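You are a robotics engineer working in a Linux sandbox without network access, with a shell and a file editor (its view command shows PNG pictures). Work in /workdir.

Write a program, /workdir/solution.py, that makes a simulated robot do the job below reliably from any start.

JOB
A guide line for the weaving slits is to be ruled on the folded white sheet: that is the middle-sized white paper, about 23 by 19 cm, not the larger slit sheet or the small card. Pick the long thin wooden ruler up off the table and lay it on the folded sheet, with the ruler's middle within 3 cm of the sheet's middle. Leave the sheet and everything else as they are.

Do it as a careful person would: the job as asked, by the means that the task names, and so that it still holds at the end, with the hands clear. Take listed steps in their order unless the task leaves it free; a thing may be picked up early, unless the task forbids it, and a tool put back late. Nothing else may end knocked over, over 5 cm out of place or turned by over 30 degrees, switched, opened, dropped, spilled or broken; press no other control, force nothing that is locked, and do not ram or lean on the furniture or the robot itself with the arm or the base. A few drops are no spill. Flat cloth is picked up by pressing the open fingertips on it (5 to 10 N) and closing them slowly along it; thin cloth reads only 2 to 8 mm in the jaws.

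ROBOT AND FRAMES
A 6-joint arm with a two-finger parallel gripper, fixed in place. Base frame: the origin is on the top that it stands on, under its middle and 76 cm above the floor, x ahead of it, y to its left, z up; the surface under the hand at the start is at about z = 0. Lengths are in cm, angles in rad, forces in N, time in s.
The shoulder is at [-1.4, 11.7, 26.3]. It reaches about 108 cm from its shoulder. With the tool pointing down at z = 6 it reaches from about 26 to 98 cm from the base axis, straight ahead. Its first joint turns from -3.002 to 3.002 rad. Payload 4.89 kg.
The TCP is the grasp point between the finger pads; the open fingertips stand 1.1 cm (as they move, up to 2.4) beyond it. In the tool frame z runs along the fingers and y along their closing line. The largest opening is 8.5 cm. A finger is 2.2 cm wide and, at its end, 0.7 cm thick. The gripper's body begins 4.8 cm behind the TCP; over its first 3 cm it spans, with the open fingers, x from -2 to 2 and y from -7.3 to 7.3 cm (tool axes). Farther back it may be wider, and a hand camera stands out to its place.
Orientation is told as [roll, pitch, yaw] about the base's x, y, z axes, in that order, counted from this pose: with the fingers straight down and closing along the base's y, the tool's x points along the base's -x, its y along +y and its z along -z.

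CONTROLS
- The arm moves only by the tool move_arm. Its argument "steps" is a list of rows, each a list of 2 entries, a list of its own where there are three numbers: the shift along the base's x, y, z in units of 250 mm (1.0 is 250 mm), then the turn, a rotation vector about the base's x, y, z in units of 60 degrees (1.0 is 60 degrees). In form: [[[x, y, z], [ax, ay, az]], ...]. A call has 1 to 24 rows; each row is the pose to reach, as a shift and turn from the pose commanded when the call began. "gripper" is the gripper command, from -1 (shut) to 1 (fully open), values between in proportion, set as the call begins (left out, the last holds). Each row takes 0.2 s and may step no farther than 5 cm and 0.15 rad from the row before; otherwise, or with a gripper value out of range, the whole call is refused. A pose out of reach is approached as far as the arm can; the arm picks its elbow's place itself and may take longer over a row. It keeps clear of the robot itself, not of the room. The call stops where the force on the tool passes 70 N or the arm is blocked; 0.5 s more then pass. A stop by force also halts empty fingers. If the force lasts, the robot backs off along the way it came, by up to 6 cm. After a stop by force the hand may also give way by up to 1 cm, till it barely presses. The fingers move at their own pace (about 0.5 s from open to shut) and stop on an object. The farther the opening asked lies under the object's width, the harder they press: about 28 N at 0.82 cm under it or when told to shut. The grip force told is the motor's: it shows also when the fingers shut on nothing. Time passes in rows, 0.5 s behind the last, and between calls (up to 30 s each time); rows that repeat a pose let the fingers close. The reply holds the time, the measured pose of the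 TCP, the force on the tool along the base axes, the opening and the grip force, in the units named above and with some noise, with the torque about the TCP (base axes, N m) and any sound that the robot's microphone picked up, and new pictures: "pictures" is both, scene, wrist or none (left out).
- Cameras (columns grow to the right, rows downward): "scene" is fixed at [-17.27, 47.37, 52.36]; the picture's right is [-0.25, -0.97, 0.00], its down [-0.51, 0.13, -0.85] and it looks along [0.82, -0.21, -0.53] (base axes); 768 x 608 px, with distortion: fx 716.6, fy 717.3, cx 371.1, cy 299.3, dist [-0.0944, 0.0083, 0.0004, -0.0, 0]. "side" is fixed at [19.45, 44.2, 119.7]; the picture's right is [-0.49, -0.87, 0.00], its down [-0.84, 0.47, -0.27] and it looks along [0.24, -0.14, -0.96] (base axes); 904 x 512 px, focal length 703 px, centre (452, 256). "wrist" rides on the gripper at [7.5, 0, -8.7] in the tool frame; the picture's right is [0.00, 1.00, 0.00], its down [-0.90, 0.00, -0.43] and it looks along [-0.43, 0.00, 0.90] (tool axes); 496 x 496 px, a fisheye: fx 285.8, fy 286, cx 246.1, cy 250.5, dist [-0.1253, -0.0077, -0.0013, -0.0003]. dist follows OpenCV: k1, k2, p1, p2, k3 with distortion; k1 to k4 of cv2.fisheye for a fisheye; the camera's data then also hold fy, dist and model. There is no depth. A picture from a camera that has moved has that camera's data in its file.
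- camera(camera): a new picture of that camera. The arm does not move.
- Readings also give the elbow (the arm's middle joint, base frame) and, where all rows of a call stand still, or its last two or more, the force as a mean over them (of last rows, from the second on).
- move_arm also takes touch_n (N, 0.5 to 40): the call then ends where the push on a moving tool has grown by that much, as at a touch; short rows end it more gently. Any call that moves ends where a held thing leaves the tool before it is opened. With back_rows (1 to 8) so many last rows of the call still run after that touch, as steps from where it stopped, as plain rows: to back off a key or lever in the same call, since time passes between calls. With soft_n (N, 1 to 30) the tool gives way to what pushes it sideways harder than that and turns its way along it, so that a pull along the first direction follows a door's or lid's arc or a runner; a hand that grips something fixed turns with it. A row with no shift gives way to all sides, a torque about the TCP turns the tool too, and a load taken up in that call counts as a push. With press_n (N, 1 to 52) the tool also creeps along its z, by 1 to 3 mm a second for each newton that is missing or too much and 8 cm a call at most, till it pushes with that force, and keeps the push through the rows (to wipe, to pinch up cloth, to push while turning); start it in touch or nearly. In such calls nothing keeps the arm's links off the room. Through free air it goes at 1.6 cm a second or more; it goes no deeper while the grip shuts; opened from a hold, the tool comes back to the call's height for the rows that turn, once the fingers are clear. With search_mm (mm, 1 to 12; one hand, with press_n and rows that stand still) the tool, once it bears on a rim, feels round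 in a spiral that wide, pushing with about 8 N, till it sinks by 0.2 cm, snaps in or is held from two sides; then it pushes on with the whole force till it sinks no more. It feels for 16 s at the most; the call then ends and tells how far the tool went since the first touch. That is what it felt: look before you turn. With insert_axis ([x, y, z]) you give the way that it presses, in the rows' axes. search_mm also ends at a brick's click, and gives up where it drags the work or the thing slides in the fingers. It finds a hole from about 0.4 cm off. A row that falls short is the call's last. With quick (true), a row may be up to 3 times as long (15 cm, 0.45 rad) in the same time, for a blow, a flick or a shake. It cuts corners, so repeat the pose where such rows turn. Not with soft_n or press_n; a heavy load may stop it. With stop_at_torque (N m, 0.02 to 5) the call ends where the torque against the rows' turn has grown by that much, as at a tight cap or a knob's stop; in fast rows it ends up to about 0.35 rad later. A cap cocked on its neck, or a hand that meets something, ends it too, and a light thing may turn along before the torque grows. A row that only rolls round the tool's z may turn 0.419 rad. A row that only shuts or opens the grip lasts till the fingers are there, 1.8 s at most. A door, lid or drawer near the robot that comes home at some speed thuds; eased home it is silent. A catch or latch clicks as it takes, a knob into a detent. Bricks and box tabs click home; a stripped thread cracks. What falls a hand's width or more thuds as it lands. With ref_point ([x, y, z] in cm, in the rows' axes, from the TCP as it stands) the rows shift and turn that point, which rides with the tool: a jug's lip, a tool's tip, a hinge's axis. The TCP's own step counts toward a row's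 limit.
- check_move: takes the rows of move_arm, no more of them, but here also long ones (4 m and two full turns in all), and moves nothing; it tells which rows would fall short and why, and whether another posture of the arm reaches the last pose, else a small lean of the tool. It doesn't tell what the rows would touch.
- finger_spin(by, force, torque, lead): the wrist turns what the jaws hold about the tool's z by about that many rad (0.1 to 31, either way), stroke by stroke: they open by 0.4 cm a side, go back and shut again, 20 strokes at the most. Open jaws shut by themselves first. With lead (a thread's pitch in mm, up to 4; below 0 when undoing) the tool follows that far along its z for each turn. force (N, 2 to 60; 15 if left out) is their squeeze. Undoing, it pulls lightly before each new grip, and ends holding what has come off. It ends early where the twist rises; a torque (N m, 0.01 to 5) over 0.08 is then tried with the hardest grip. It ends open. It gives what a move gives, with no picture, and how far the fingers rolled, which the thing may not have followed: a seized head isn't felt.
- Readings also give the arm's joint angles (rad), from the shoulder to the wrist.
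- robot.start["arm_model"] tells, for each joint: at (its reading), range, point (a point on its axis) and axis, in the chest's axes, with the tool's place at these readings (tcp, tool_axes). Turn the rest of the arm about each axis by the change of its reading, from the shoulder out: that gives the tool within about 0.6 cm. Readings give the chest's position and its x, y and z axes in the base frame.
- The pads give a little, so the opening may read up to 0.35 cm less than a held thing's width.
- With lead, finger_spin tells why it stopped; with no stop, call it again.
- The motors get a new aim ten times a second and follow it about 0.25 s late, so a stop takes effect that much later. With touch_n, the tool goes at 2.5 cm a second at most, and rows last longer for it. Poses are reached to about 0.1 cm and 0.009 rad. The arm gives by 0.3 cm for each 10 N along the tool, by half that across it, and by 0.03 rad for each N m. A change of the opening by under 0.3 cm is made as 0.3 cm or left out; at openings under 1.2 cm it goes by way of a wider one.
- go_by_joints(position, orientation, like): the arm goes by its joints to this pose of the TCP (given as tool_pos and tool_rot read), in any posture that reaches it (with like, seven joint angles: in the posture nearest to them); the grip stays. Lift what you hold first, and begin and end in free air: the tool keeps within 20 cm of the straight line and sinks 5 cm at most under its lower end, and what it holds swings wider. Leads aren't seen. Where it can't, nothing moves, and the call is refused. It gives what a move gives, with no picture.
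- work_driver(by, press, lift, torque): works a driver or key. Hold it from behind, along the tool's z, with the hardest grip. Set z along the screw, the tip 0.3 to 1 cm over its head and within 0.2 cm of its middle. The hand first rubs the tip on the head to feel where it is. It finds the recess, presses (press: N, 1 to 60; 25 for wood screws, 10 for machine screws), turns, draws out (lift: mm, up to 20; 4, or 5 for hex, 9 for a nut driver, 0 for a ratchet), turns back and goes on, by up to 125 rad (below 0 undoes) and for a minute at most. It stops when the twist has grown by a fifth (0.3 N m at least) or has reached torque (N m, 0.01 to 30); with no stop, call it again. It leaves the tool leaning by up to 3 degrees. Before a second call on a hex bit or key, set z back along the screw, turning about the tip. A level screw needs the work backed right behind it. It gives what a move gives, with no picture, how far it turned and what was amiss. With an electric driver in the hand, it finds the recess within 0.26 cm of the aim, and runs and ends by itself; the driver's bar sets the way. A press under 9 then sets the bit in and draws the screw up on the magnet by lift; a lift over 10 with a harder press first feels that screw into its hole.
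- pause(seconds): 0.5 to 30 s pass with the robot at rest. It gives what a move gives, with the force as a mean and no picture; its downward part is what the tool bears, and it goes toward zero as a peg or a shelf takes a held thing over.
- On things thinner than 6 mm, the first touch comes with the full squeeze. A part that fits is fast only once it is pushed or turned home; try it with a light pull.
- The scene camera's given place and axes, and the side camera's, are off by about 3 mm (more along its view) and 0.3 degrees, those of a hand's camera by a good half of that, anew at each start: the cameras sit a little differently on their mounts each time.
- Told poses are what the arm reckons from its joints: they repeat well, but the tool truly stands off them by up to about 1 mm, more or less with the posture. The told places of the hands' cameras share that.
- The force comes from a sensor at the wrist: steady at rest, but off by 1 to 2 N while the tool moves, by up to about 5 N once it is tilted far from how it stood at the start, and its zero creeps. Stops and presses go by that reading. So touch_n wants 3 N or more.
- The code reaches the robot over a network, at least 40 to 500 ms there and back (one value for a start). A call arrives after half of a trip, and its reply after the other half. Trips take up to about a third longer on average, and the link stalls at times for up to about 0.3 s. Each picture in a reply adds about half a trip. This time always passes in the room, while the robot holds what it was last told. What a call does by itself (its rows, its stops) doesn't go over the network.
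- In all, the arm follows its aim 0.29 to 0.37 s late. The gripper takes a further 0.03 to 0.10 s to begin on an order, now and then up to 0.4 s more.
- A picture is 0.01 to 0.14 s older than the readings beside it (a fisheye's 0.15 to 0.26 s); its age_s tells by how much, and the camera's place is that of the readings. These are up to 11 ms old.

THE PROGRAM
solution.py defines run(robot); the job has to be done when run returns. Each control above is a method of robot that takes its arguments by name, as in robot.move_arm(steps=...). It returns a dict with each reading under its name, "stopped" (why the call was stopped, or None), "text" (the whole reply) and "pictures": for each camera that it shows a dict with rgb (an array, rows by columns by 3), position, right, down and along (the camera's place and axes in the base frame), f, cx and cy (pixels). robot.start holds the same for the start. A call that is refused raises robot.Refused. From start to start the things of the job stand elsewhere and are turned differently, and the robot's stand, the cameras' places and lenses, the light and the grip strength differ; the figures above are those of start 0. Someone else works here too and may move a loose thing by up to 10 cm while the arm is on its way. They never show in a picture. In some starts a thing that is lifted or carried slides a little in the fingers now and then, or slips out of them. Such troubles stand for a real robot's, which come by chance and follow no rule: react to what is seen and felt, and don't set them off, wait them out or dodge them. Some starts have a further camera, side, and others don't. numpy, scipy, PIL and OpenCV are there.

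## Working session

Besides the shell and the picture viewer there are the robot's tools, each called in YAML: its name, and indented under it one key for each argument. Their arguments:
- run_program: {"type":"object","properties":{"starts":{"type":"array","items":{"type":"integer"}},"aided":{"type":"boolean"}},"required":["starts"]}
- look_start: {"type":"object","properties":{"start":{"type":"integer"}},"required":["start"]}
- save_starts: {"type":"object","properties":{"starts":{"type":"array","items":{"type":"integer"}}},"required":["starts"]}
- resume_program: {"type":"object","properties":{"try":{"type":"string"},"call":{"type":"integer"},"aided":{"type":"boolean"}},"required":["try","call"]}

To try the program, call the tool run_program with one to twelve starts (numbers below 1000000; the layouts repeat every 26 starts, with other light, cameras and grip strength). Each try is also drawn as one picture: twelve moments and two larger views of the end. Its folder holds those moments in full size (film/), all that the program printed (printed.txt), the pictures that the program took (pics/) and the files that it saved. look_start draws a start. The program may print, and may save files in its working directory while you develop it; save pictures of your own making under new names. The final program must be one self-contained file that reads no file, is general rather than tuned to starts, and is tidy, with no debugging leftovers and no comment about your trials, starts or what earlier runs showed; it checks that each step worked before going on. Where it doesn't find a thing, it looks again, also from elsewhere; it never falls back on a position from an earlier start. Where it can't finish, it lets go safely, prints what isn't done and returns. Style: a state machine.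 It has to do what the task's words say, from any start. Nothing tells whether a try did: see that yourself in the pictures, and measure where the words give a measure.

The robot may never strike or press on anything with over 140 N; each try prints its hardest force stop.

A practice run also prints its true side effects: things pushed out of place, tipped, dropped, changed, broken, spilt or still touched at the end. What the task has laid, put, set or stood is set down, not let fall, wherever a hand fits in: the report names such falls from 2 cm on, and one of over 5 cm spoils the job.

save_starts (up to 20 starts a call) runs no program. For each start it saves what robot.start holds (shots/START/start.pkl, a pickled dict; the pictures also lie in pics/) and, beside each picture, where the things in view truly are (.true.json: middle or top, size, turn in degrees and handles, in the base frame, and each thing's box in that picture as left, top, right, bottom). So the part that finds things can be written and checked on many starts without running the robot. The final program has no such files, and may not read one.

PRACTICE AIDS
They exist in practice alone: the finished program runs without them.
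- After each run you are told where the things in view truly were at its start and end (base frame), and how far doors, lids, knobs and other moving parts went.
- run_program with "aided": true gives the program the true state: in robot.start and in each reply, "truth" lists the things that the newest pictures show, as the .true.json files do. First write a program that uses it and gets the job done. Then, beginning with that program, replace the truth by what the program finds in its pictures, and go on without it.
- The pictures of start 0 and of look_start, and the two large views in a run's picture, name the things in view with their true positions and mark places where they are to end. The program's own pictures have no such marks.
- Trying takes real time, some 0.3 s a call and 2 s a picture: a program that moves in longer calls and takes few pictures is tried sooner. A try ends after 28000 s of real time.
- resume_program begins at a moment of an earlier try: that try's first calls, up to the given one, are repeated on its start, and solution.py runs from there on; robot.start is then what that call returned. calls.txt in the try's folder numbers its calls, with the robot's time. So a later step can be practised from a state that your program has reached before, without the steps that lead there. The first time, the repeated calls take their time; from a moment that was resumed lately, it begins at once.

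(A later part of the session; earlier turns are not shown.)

View /workdir/pics/m_scene_0.png

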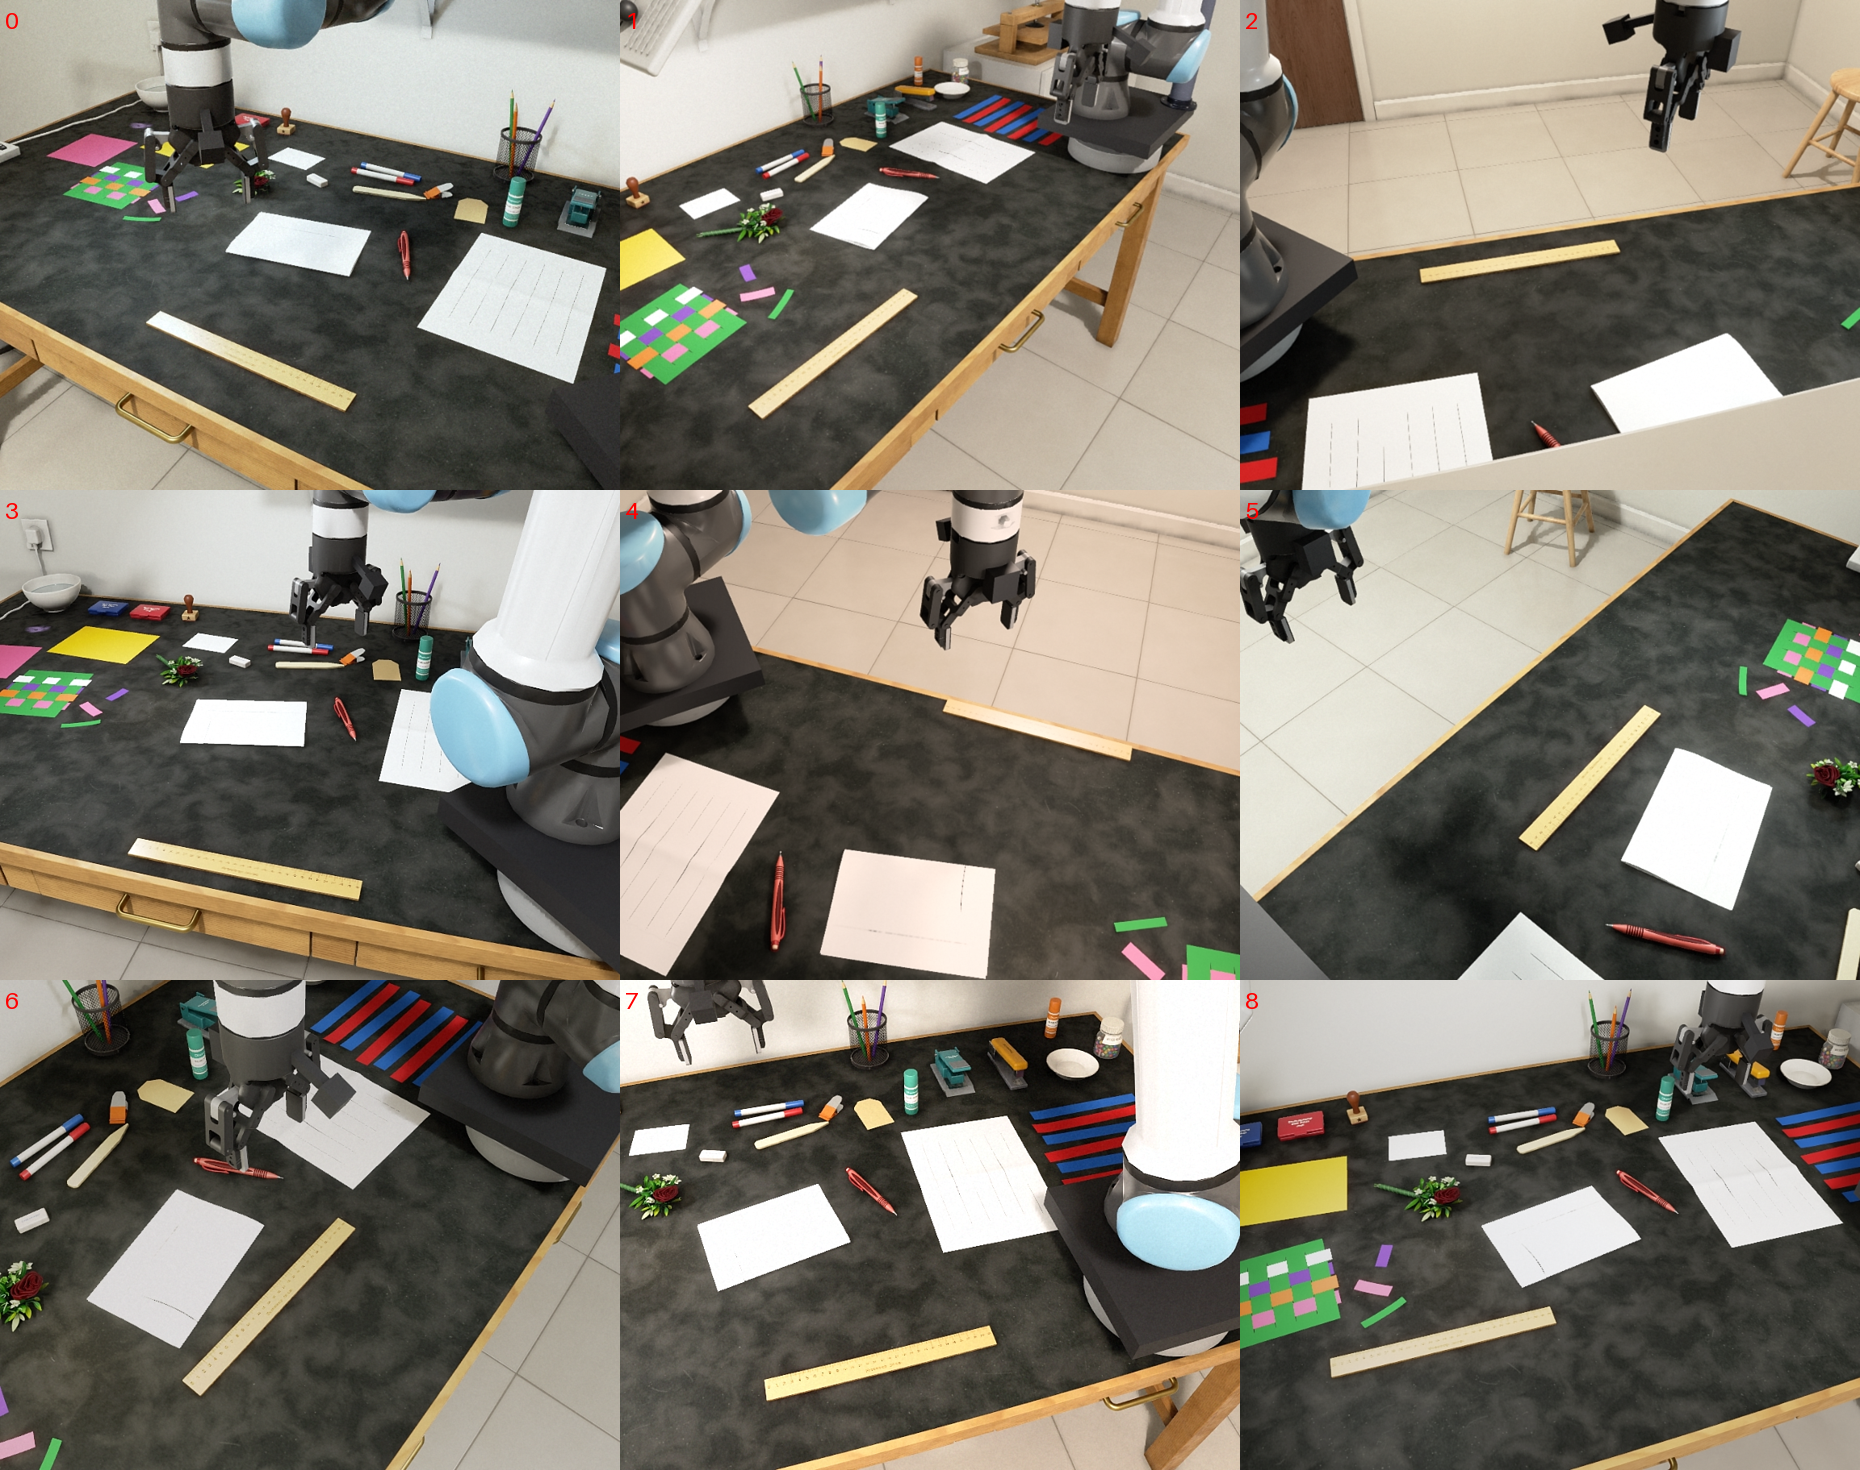

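View /workdir/pics/m_scene_1.png

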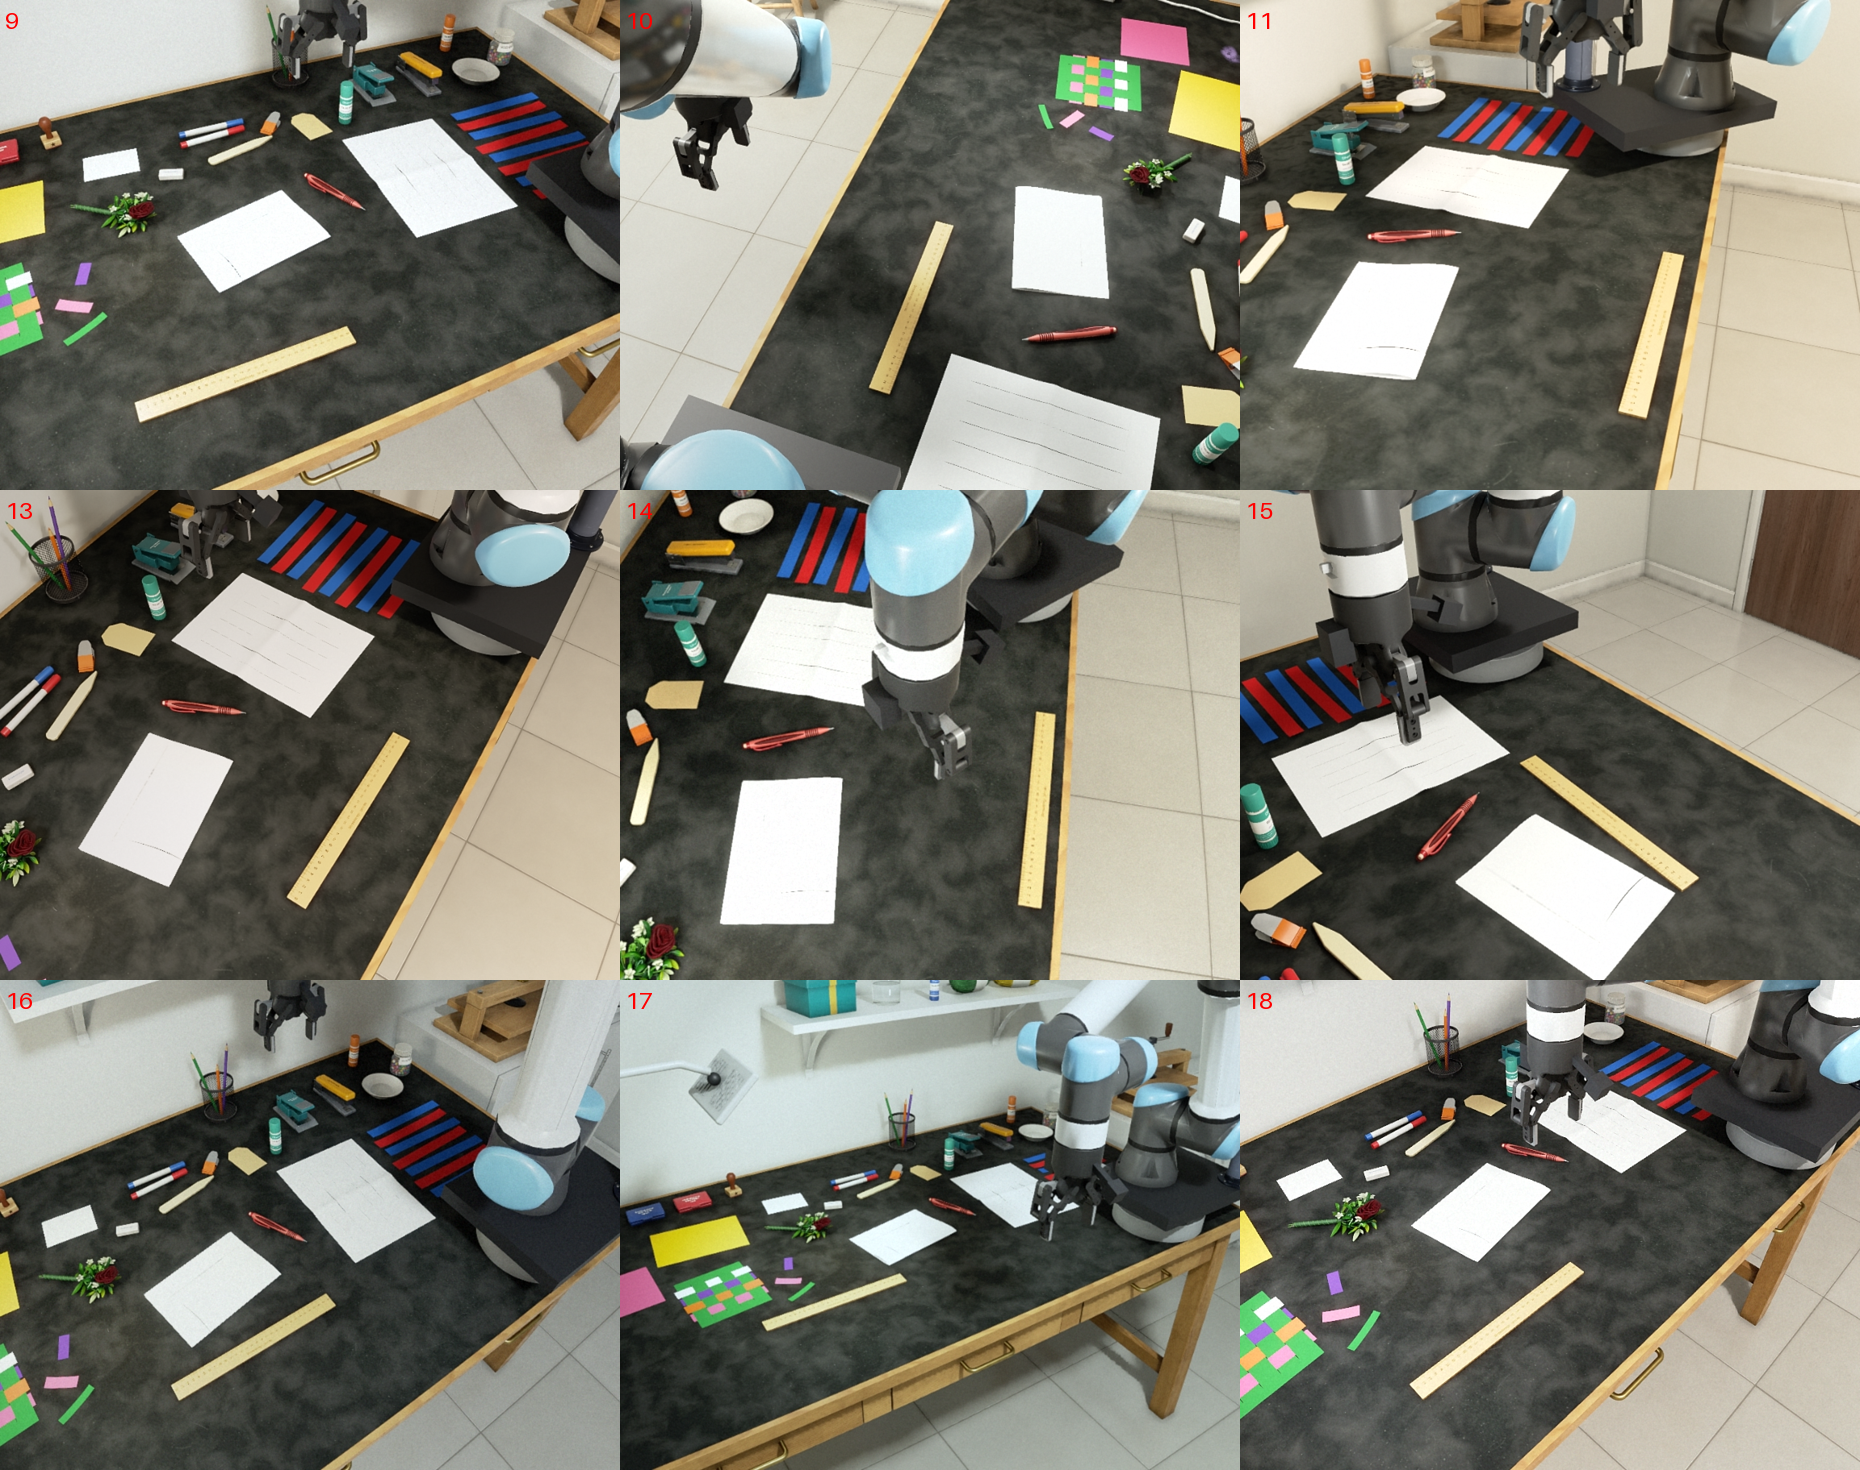

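View /workdir/pics/m_scene_2.png

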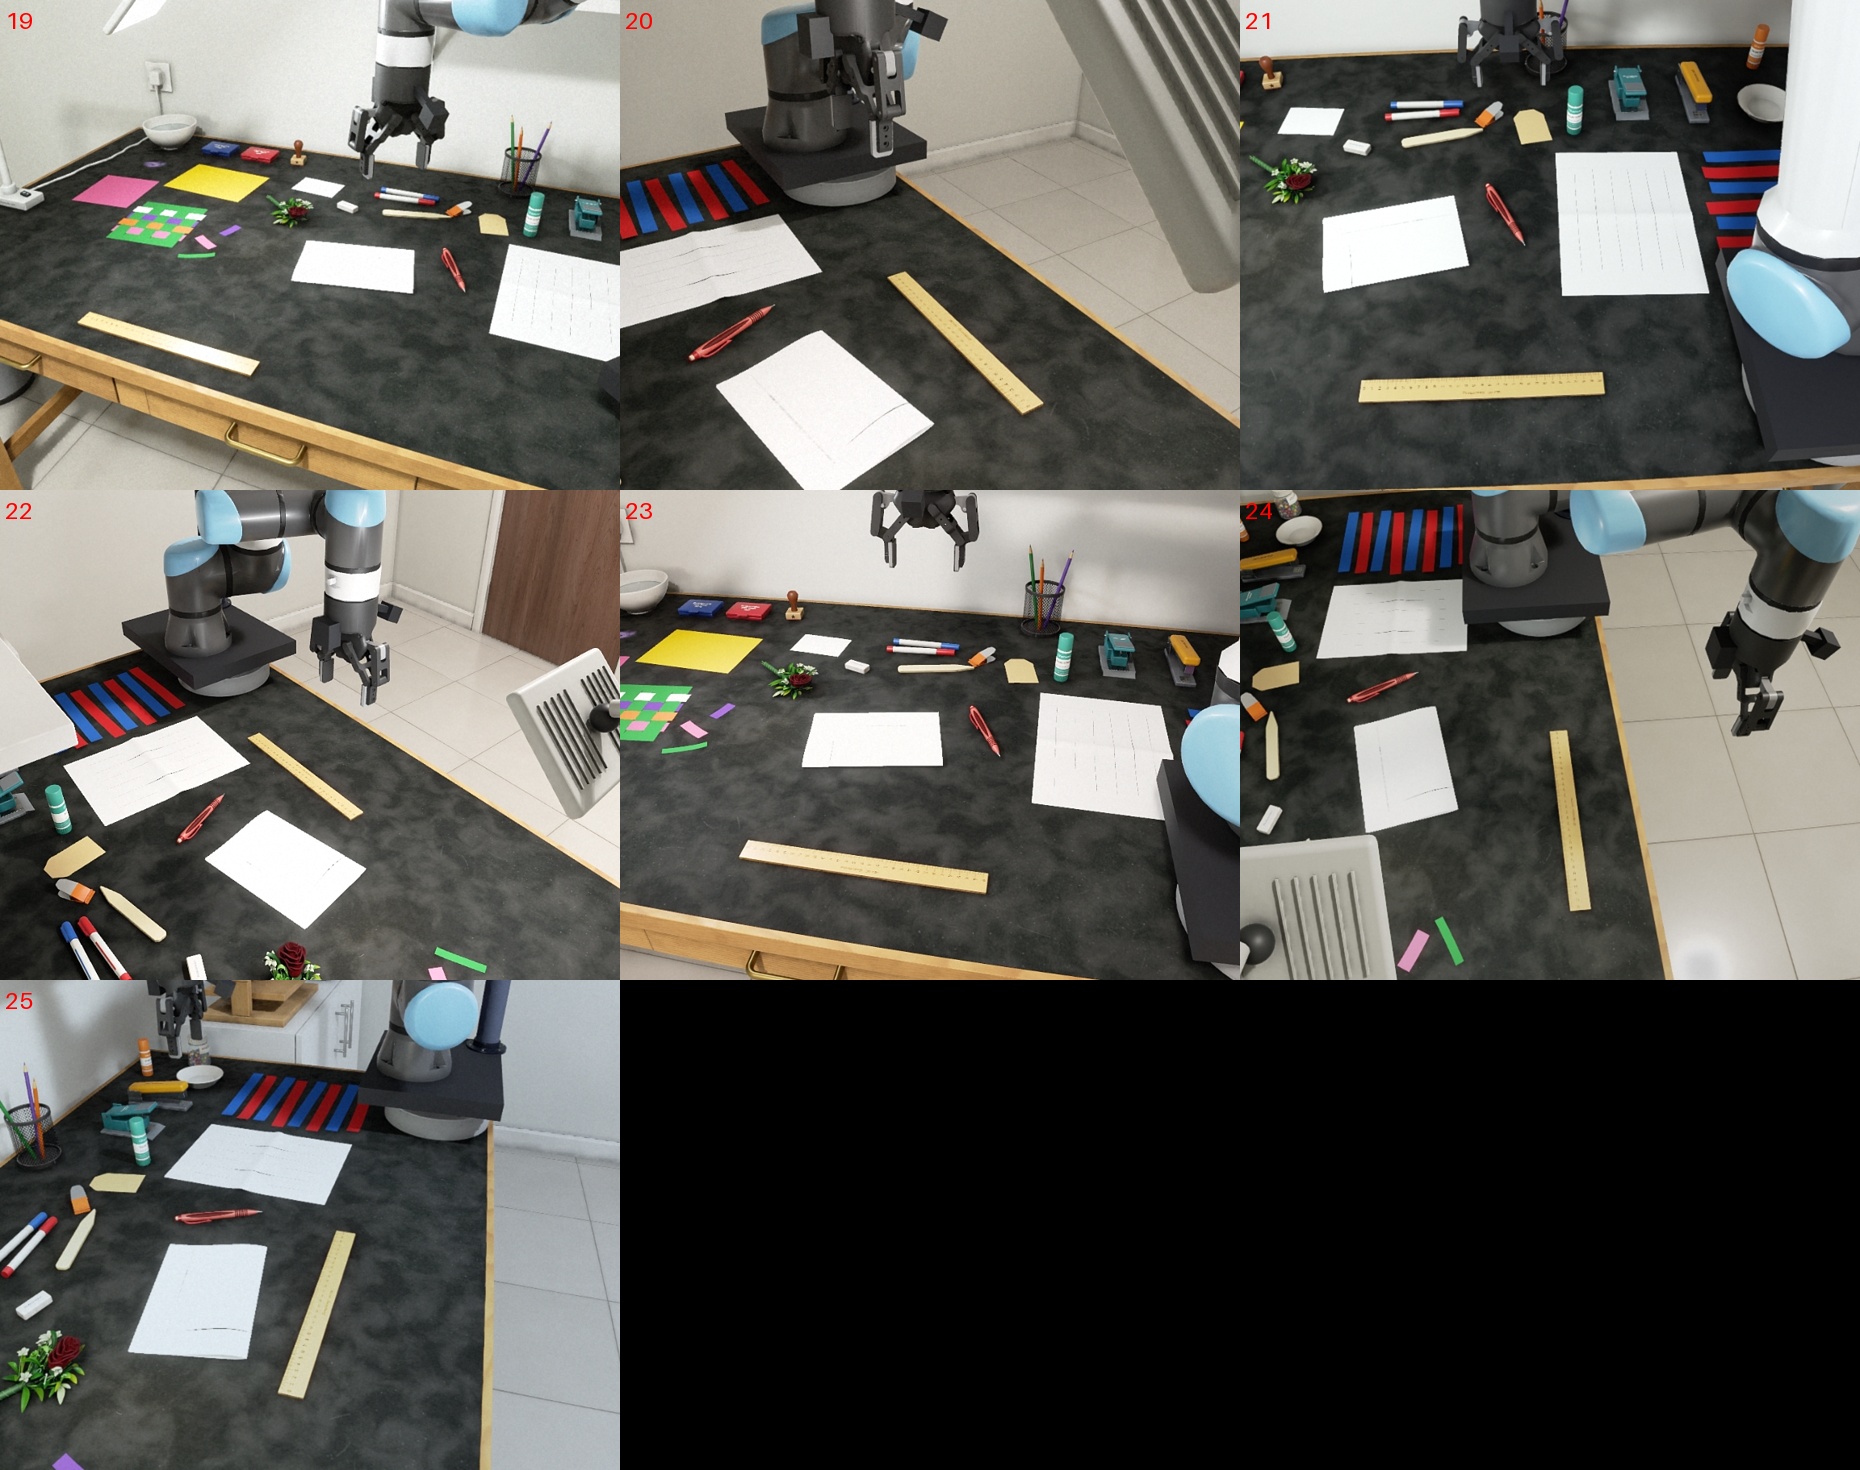

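View /workdir/pics/m_side_0.png

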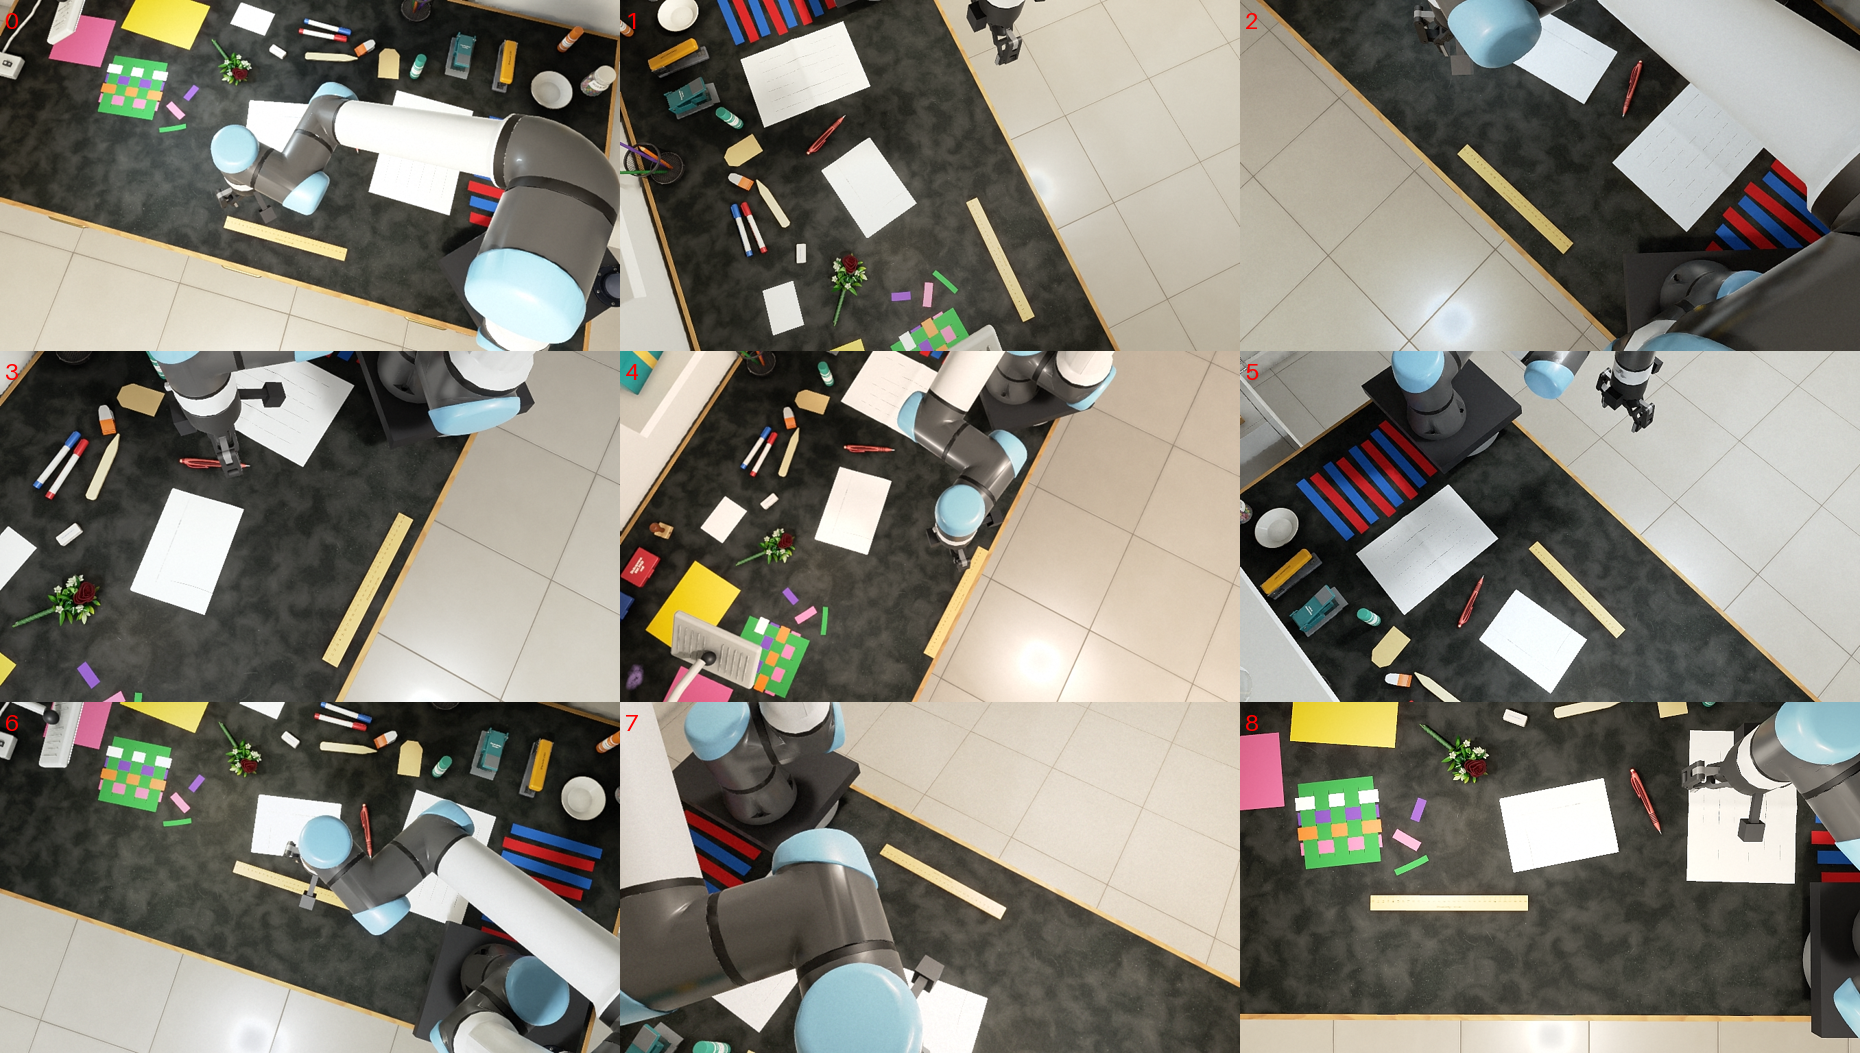

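```bash
cd /workdir; cat > solution.py <<'E'
import numpy as np
from scipy.spatial.transform import Rotation as Rot

class Arm:
    def __init__(s, robot):
        s.r=robot; s.last=robot.start
    @property
    def pos(s): return np.array(s.last['tool_pos'],float)
    @property
    def rot(s): return Rot.from_euler('xyz',s.last['tool_rot'])
    def move(s,p,yaw,step=4.0,hold=0,tag='',**kw):
        d=np.array(p,float)-s.pos
        rv=(Rot.from_euler('z',yaw)*s.rot.inv()).as_rotvec()
        n=int(max(1,np.ceil(np.linalg.norm(d)/step),np.ceil(np.linalg.norm(rv)/0.14)))
        rows=[[list(d*k/n/25),list(rv*k/n/(np.pi/3))] for k in range(1,n+1)]
        rows+= [rows[-1]]*hold
        s.last=s.r.move_arm(steps=rows,**kw)
        l=s.last
        print(tag,l['time_s'],l['tool_pos'],l['tool_rot'],'F',l['ft_force'],'T',l['ft_torque'],'w',l['grip_width'],l['gripper_force'],l['stopped'])
        return l
def g(w): return w/8.5*2-1
def run(robot):
    a=Arm(robot)
    T={t['name']:t for t in robot.start['truth']}
    r=T['wooden ruler']; sh=T['folded white sheet']
    c=np.array(r['centre']); yaw=np.radians(r['yaw'])+np.pi
    a.move([c[0],c[1],17],yaw,pictures='both',tag='above')
    print(a.last['text'])
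    u=np.array([np.cos(yaw),np.sin(yaw),0]); v=np.array([-u[1],u[0],0])
    q=c-v*9
    for w in (8.5,6,4.5,3.8,3.0,1.5):
        a.move([q[0],q[1],3.3],yaw,gripper=g(w),hold=2,tag='pre %s'%w)
        a.move([q[0],q[1],0.3],yaw,step=0.15,touch_n=4,tag='touch')
        if w==8.5: print(a.last['text'])
        a.last=robot.pause(seconds=0.5); print('  pause',a.last['tool_pos'],a.last['ft_force'])
    a.move([q[0],q[1],8],yaw,gripper=g(4.5),tag='up')
    a.move([c[0],c[1],8],yaw,pictures='wrist',hold=2,tag='over')
    a.move([c[0],c[1],3.2],yaw,pictures='wrist',hold=2,tag='low')
    a.move([c[0],c[1],1.2],yaw,step=0.1,touch_n=4,tag='touch')
    z=a.pos[2]
    a.move([c[0],c[1],z+0.25],yaw,hold=1,tag='backoff')
    a.move([c[0],c[1],z+0.25],yaw,hold=3,gripper=g(2.2),pictures='both',tag='close')
    print(a.last['text'])
    a.move([c[0],c[1],z+4],yaw,step=1,hold=2,pictures='both',tag='lift')
    s=np.array(sh['centre'])
    a.move([s[0],s[1],z+4],yaw+0.2,step=3,hold=2,pictures='both',tag='carry')
    a.move([s[0],s[1],z+1.5],yaw+0.2,step=1,hold=2,pictures='wrist',tag='lower')
    for k in range(8):
        a.move([s[0],s[1],z+1.2-0.15*k],yaw+0.2,step=1,hold=3,tag='lower')
        if a.last['ft_force'][2]>3: break
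    a.move(a.pos,yaw+0.2,hold=3,gripper=g(4.0),pictures='both',tag='open')
    a.move([s[0],s[1],17],yaw+0.2,step=2,hold=2,pictures='both',tag='up')
    print(a.last['truth'][:2])
E
```

```text
(no output)
```

run_program:
  starts: [0]
  aided: true

```text
start 0: the program ran to its end; ended at 71 s after 38 calls; force stops 0; side effects: none; picture: runs/003_start0/film.png
truly, at the start (base frame, cm): wooden ruler middle [38.1, 40.5, 0.2], turned -135.0 degrees; folded white sheet middle [63.8, 26.5, 0.2], its own corners [[75.5, 30.7, 0.0], [63.9, 13.5, 0.0], [63.8, 13.5, 0.1], [75.3, 31.0, 0.1]], 52% lying open; middle table drawer middle [50.9, 41.0, -10.0], slid to 0.0 (shut 0.0, open 32.0); red mechanical pencil middle [54.2, 11.3, 0.4], turned 69.0 degrees; green paper offcut middle [78.5, 52.3, 0.1], its own corners [[79.2, 55.8, 0.1], [76.8, 49.2, 0.2], [77.9, 48.8, 0.2], [80.3, 55.4, 0.1]], 100% lying open; pink paper offcut middle [82.7, 49.5, 0.1], its own corners [[85.1, 51.1, 0.1], [79.8, 49.7, 0.1], [80.3, 47.8, 0.1], [85.6, 49.3, 0.1]], 100% lying open; purple paper offcut middle [85.3, 43.6, 0.1], its own corners [[83.6, 45.3, 0.1], [85.5, 41.2, 0.2], [87.1, 42.0, 0.2], [85.2, 46.0, 0.1]], 100% lying open; artificial rose posy middle [88.1, 30.7, 2.1], turned -135.0 degrees
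truly, at the end (base frame, cm): wooden ruler middle [63.8, 26.6, 0.3], turned -123.0 degrees; folded white sheet middle [64.4, 26.0, 0.1], its own corners [[76.2, 30.1, 0.0], [64.3, 13.1, 0.0], [64.2, 13.0, 0.2], [76.0, 30.3, 0.2]], 52% lying open; red mechanical pencil middle [54.2, 11.3, 0.4], turned 69.0 degrees; pencil button middle [60.8, 8.5, 0.6], slid to -0.0 (shut 0.0, open 0.2); artificial rose posy middle [88.1, 30.7, 2.1], turned -135.0 degrees; eraser middle [84.5, 17.3, 0.6], turned -155.0 degrees; bone folder middle [75.8, 5.2, 0.3], turned -123.0 degrees; purple paper offcut middle [85.3, 43.6, 0.1], its own corners [[83.6, 45.3, 0.1], [85.5, 41.2, 0.2], [87.1, 42.0, 0.2], [85.2, 46.0, 0.1]], 100% lying open; middle table drawer middle [50.9, 41.0, -10.0], slid to 0.0 (shut 0.0, open 32.0); red felt pen middle [83.1, 4.1, 0.6], turned -136.0 degrees; green paper offcut middle [78.5, 52.3, 0.1], its own corners [[79.2, 55.8, 0.1], [76.8, 49.2, 0.2], [77.9, 48.8, 0.2], [80.3, 55.4, 0.1]], 100% lying open; pink paper offcut middle [82.7, 49.5, 0.1], its own corners [[85.1, 51.1, 0.1], [79.8, 49.7, 0.1], [80.3, 47.8, 0.1], [85.6, 49.3, 0.1]], 100% lying open; pen cap middle [79.6, 0.1, 0.6], turned -137.0 degrees; orange clamp grip middle [73.6, -3.8, 0.9], turned to -0.0 degrees (shut 0.0, open 32.0); orange paper clamp middle [73.5, -4.3, 0.6], turned 175.0 degrees; blue felt pen middle [84.7, 1.6, 0.6], turned -141.0 degrees
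truly, parts that move: middle table drawer slides from 0 (shut) to 320 (open) mm: 0 at the start, 0 to 0 on the way, 0 at the end; pencil button slides from 0 (shut) to 2 (open) mm: -0 at the start, -0 to -0 on the way, -0 at the end; right table drawer slides from 0 (shut) to 320 (open) mm: 0 at the start, 0 to 0 on the way, 0 at the end; orange clamp grip turns from 0 (shut) to 32 (open) degrees: -0 at the start, -0 to -0 on the way, -0 at the end
he tool got
backoff 44.4 [38.19, 40.55, 2.41] [0.005, 0.003, 0.787] F [0.2, 0.0, -0.2] T [0.02, 0.03, -0.01] w 4.51 0.0 None
close 46.0 [38.01, 40.46, 2.5] [-0.002, 0.0, 0.78] F [0.4, 0.1, -0.1] T [-0.01, 0.1, -0.02] w 3.0 22.2 None
time_s: 46.0
tool_pos: [38.01, 40.46, 2.5]
tool_rot: [-0.002, 0.0, 0.78]
ft_force: [0.4, 0.1, -0.1]
mean force: [0.16, -0.09, 0.09]
ft_torque: [-0.01, 0.1, -0.02]
grip_width: 3.0
gripper_force: 22.2
joint angles: [0.639, 0.571, 0.0, 2.126, 2.695, 1.573, -0.141]
elbow: [24.02, 14.2, 62.11]
joints allow a turn about the tool's z of: [3.142, -2.793]
chest position: [-0.01, 0.0, 26.31]
chest axes: [[1.0, 0.0, 0.0], [0.0, 1.0, 0.0], [0.0, 0.0, 1.0]]
lift 48.1 [38.1, 40.49, 6.2] [-0.002, 0.0, 0.789] F [0.1, -0.1, -0.6] T [0.02, 0.02, -0.01] w 3.0 22.1 None
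carry 51.4 [63.83, 26.52, 6.18] [0.003, 0.0, 0.981] F [0.0, 0.1, 0.3] T [-0.01, 0.0, -0.02] w 3.0 21.7 None
lower 53.4 [63.82, 26.52, 3.76] [-0.005, -0.002, 0.989] F [0.4, -0.5, 0.3] T [0.1, 0.06, 0.01] w 3.0 22.1 None
lower 55.0 [63.78, 26.44, 3.43] [0.003, 0.0, 0.981] F [0.9, -0.5, 0.5] T [0.09, 0.12, 0.01] w 3.0 21.7 None
lower 56.5 [63.82, 26.56, 3.23] [0.002, 0.009, 0.99] F [0.5, -0.1, 0.3] T [0.05, 0.07, -0.01] w 3.0 21.6 None
lower 58.1 [63.77, 26.47, 3.11] [-0.003, -0.002, 0.981] F [0.4, -0.1, -0.3] T [0.01, 0.04, 0.0] w 3.0 22.1 None
lower 59.7 [63.79, 26.46, 3.01] [0.005, 0.0, 0.99] F [0.3, -0.4, 0.0] T [0.06, 0.02, 0.01] w 3.0 22.3 None
lower 61.2 [63.81, 26.58, 2.8] [-0.003, -0.002, 0.981] F [0.4, 0.0, -0.3] T [-0.01, 0.04, 0.02] w 3.0 21.5 None
lower 62.8 [63.79, 26.48, 2.62] [-0.003, -0.002, 0.99] F [0.4, -0.2, 0.2] T [0.03, 0.05, 0.0] w 3.0 22.0 None
lower 64.4 [63.81, 26.49, 2.54] [0.004, 0.002, 0.981] F [-0.3, 0.2, 1.4] T [-0.02, -0.07, 0.01] w 3.0 21.8 None
lower 65.9 [63.82, 26.57, 2.53] [0.0, 0.0, 0.988] F [-1.5, 0.6, 5.1] T [0.05, 0.02, 0.0] w 3.0 22.1 None
open 67.9 [63.82, 26.58, 2.4] [0.0, 0.0, 0.988] F [0.1, -0.3, 1.0] T [0.04, -0.01, 0.01] w 4.0 0.1 None
up 70.8 [63.79, 26.43, 16.93] [0.0, 0.0, 0.988] F [0.1, 0.1, 0.1] T [0.01, 0.03, 0.0] w 4.0 0.2 None
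[{'name': 'wooden ruler', 'centre': [63.8, 26.6, 0.3], 'size': [31.0, 3.0, 0.4], 'yaw': -123.0, 'tilt': 0, 'foot_top_z': [0.1, 0.5]}, {'name': 'folded white sheet', 'centre': [64.4, 26.0, 0.1], 'corners': [[64.2, 13.0, 0.2], [76.2, 30.1, 0.0], [64.1, 38.7, 0.4], [52.0, 21.5, 0.3]], 'top_z': 0.5, 'own_corners': [[76.2, 30.1, 0.0], [64.3, 13.1, 0.0], [64.2, 13.0, 0.2], [76.0, 30.3, 0.2]], 'lies_open': 0.52}]
```

```bash
cd /workdir; head -60 runs/003_start0/printed.txt; ls runs/003_start0 runs/003_start0/pics
```

```text
above 2.0 [38.08, 40.52, 17.02] [0.0, -0.002, 0.789] F [0.6, -0.6, 0.3] T [0.08, 0.12, -0.01] w 8.51 0.1 None
time_s: 2.0
tool_pos: [38.08, 40.52, 17.02]
tool_rot: [0.0, -0.002, 0.789]
ft_force: [0.6, -0.6, 0.3]
ft_torque: [0.08, 0.12, -0.01]
grip_width: 8.51
gripper_force: 0.1
joint angles: [0.639, 0.255, 0.0, 2.049, 2.306, 1.571, -0.15]
elbow: [14.2, 7.0, 67.4]
joints allow a turn about the tool's z of: [3.142, -2.793]
chest position: [-0.01, 0.0, 26.31]
chest axes: [[1.0, 0.0, 0.0], [0.0, 1.0, 0.0], [0.0, 0.0, 1.0]]
pre 8.5 4.3 [44.46, 34.09, 3.31] [0.002, 0.003, 0.787] F [-0.3, 0.1, 0.0] T [-0.02, -0.04, 0.01] w 8.51 0.0 None
touch 8.6 [44.46, 34.23, 1.12] [0.0, 0.002, 0.778] F [0.1, -0.3, 1.2] T [0.06, 0.04, -0.01] w 8.51 0.0 stopped in row 18: the force on the tool changed by as much as was asked; the commanded pose now lies on the row's line, as far along as the tool got
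time_s: 8.6
tool_pos: [44.46, 34.23, 1.12]
tool_rot: [0.0, 0.002, 0.778]
ft_force: [0.1, -0.3, 1.2]
ft_torque: [0.06, 0.04, -0.01]
grip_width: 8.51
gripper_force: 0.0
joint angles: [0.464, 0.604, 0.0, 2.128, 2.728, 1.571, -0.314]
elbow: [27.3, 11.39, 61.29]
joints allow a turn about the tool's z of: [3.316, -2.618]
chest position: [-0.01, 0.0, 26.31]
chest axes: [[1.0, 0.0, 0.0], [0.0, 1.0, 0.0], [0.0, 0.0, 1.0]]
stopped in row 18: the force on the tool changed by as much as was asked; the commanded pose now lies on the row's line, as far along as the tool got
  pause [44.47, 34.23, 1.12] [0.0, -0.5, 1.3]
pre 6 11.1 [44.46, 34.09, 3.29] [0.0, -0.003, 0.787] F [-0.2, -0.2, -0.2] T [0.04, -0.02, 0.0] w 6.05 0.0 None
touch 14.1 [44.46, 34.09, 1.9] [0.0, -0.002, 0.787] F [0.2, 0.2, 0.6] T [-0.04, 0.02, 0.0] w 6.05 0.0 stopped in row 12: the force on the tool changed by as much as was asked; the commanded pose now lies on the row's line, as far along as the tool got
  pause [44.46, 34.08, 1.9] [0.4, -0.2, 0.6]
pre 4.5 16.6 [44.44, 34.18, 3.34] [0.0, -0.002, 0.787] F [0.2, 0.0, -0.4] T [0.02, 0.02, 0.0] w 4.51 0.1 None
touch 19.3 [44.45, 34.17, 2.21] [0.0, -0.002, 0.787] F [0.0, -0.2, 1.2] T [0.01, 0.0, 0.01] w 4.51 0.1 stopped in row 10: the force on the tool changed by as much as was asked; the commanded pose now lies on the row's line, as far along as the tool got
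  pause [44.45, 34.17, 2.21] [0.3, -0.2, 0.6]
pre 3.8 21.8 [44.42, 34.17, 3.3] [-0.005, 0.005, 0.787] F [0.2, -0.1, -0.1] T [0.03, 0.02, 0.01] w 3.72 0.0 None
touch 24.3 [44.5, 34.13, 2.32] [-0.005, 0.005, 0.787] F [0.3, 0.2, 0.6] T [-0.02, 0.03, 0.01] w 3.72 0.0 stopped in row 9: the force on the tool changed by as much as was asked; the commanded pose now lies on the row's line, as far along as the tool got
  pause [44.5, 34.13, 2.32] [0.0, 0.0, 0.4]
pre 3.0 26.8 [44.48, 34.14, 3.3] [0.007, 0.0, 0.778] F [0.4, -0.6, 0.2] T [0.09, 0.03, -0.01] w 3.0 0.2 None
touch 29.2 [44.48, 34.14, 2.38] [0.007, 0.0, 0.778] F [0.0, -0.6, 1.0] T [0.08, 0.02, -0.02] w 3.0 0.1 stopped in row 9: the force on the tool changed by as much as was asked; the commanded pose now lies on the row's line, as far along as the tool got
  pause [44.49, 34.14, 2.38] [0.2, -0.5, 0.7]
pre 1.5 31.7 [44.43, 34.15, 3.3] [0.0, -0.005, 0.787] F [0.1, -0.2, -0.1] T [0.01, 0.02, -0.02] w 1.51 0.0 None
touch 34.0 [44.39, 34.14, 2.45] [0.0, -0.005, 0.787] F [-0.2, -0.2, 0.9] T [-0.01, -0.04, -0.01] w 1.51 0.0 stopped in row 8: the force on the tool changed by as much as was asked; the commanded pose now lies on the row's line, as far along as the tool got
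  pause [44.39, 34.14, 2.45] [0.1, 0.2, 0.3]
up 36.3 [44.46, 34.14, 8.04] [-0.005, 0.002, 0.787] F [0.3, -0.2, -0.4] T [0.02, 0.05, -0.02] w 4.51 0.0 None
over 38.1 [38.16, 40.52, 7.92] [0.003, 0.0, 0.787] F [0.5, -0.2, 0.1] T [0.08, 0.04, -0.01] w 4.51 0.0 None
low 39.7 [38.05, 40.49, 3.21] [-0.004, -0.002, 0.787] F [0.4, -0.3, 0.1] T [0.06, 0.04, 0.0] w 4.51 0.1 None
touch 43.2 [38.08, 40.48, 2.21] [-0.002, -0.002, 0.787] F [-0.4, 0.0, 1.0] T [0.02, -0.02, 0.03] w 4.51 0.7 stopped in row 14: the force on the tool changed by as much as was asked; the commanded pose now lies on the row's line, as far along as the tool got
backoff 44.4 [38.19, 40.55, 2.41] [0.005, 0.003, 0.787] F [0.2, 0.0, -0.2] T [0.02, 0.03, -0.01] w 4.51 0.0 None
close 46.0 [38.01, 40.46, 2.5] [-0.002, 0.0, 0.78] F [0.4, 0.1, -0.1] T [-0.01, 0.1, -0.02] w 3.0 22.2 None
time_s: 46.0
tool_pos: [38.01, 40.46, 2.5]
tool_rot: [-0.002, 0.0, 0.78]
ft_force: [0.4, 0.1, -0.1]
mean force: [0.16, -0.09, 0.09]
ft_torque: [-0.01, 0.1, -0.02]
grip_width: 3.0
gripper_force: 22.2
joint angles: [0.639, 0.571, 0.0, 2.126, 2.695, 1.573, -0.141]
elbow: [24.02, 14.2, 62.11]
runs/003_start0:
calls.txt
film
film.png
pics
printed.txt
solution.py

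runs/003_start0/pics:
000_scene.json
000_scene.png
000_side.json
000_side.png
000_wrist.json
000_wrist.png
001_scene.json
001_scene.png
001_wrist.json
001_wrist.png
026_wrist.json
026_wrist.png
028_wrist.json
028_wrist.png
032_scene.json
032_scene.png
032_wrist.json
032_wrist.png
033_scene.json
033_scene.png
033_wrist.json
033_wrist.png
034_scene.json
034_scene.png
034_wrist.json
034_wrist.png
035_wrist.json
035_wrist.png
046_scene.json
046_scene.png
046_wrist.json
046_wrist.png
047_scene.json
047_scene.png
047_wrist.json
047_wrist.png
```

View /workdir/runs/003_start0/film.png

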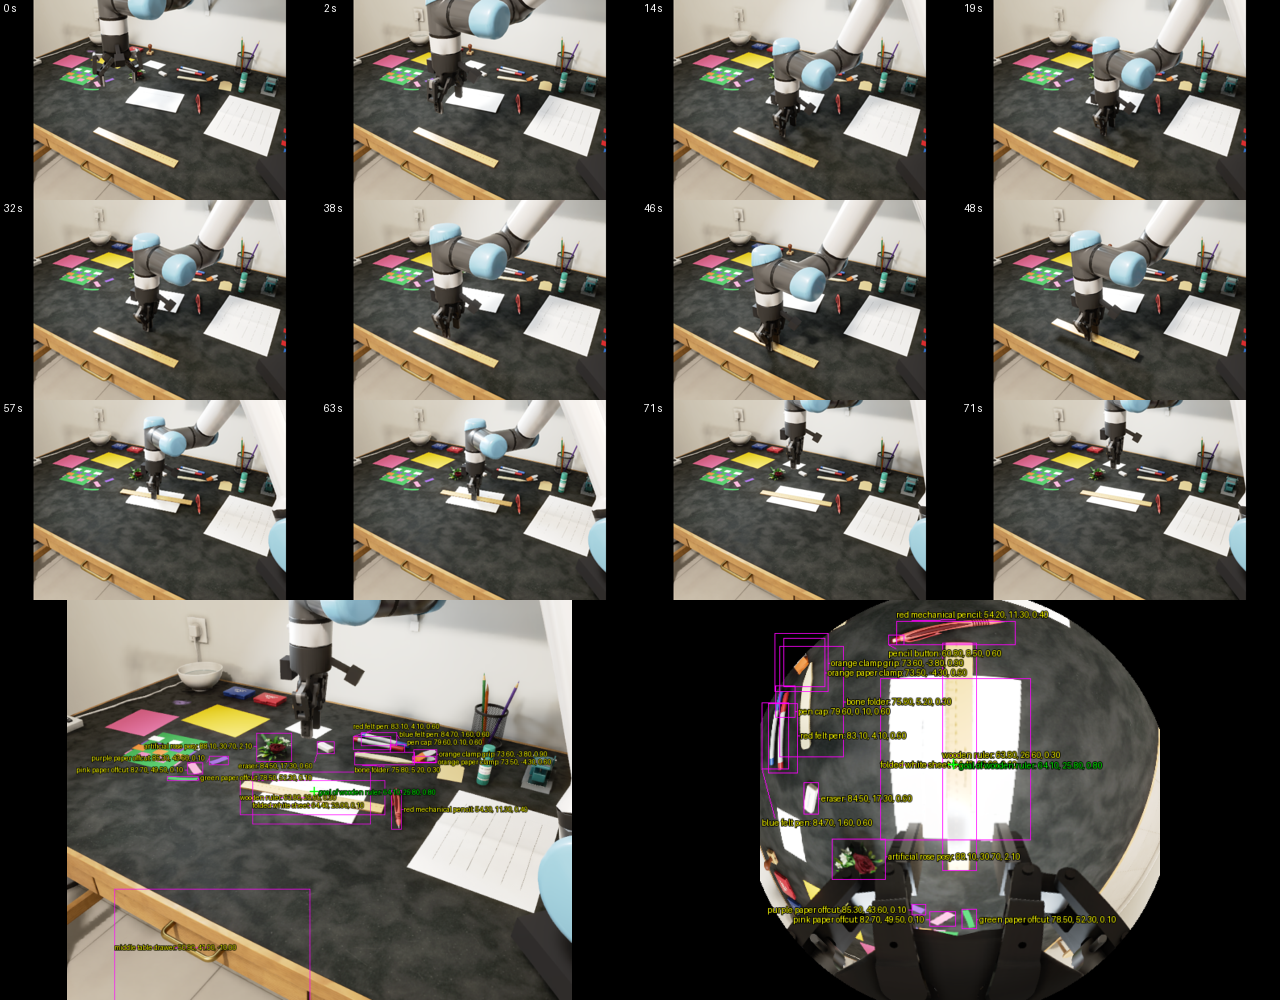

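```bash
cd /workdir; cat > mont.py <<'E'
import sys
from PIL import Image, ImageDraw
out=sys.argv[1]; cols=int(sys.argv[2]); w=int(sys.argv[3]); fs=sys.argv[4:]
ims=[]
for f in fs:
    im=Image.open(f).convert('RGB'); im=im.resize((w,int(w*im.height/im.width)))
    ImageDraw.Draw(im).text((3,3),f.replace('runs/','').replace('/pics/',' ').replace('.png',''),fill=(255,0,0),font_size=14); ims.append(im)
h=max(i.height for i in ims); rows=(len(ims)+cols-1)//cols
M=Image.new('RGB',(w*cols,h*rows))
for i,im in enumerate(ims): M.paste(im,((i%cols)*w,(i//cols)*h))
M.save(out)
E
python3 mont.py pics/a.png 4 420 $(ls runs/003_start0/pics/*wrist.png | tail -n +2 | grep -v 032)
```

```text
(no output)
```

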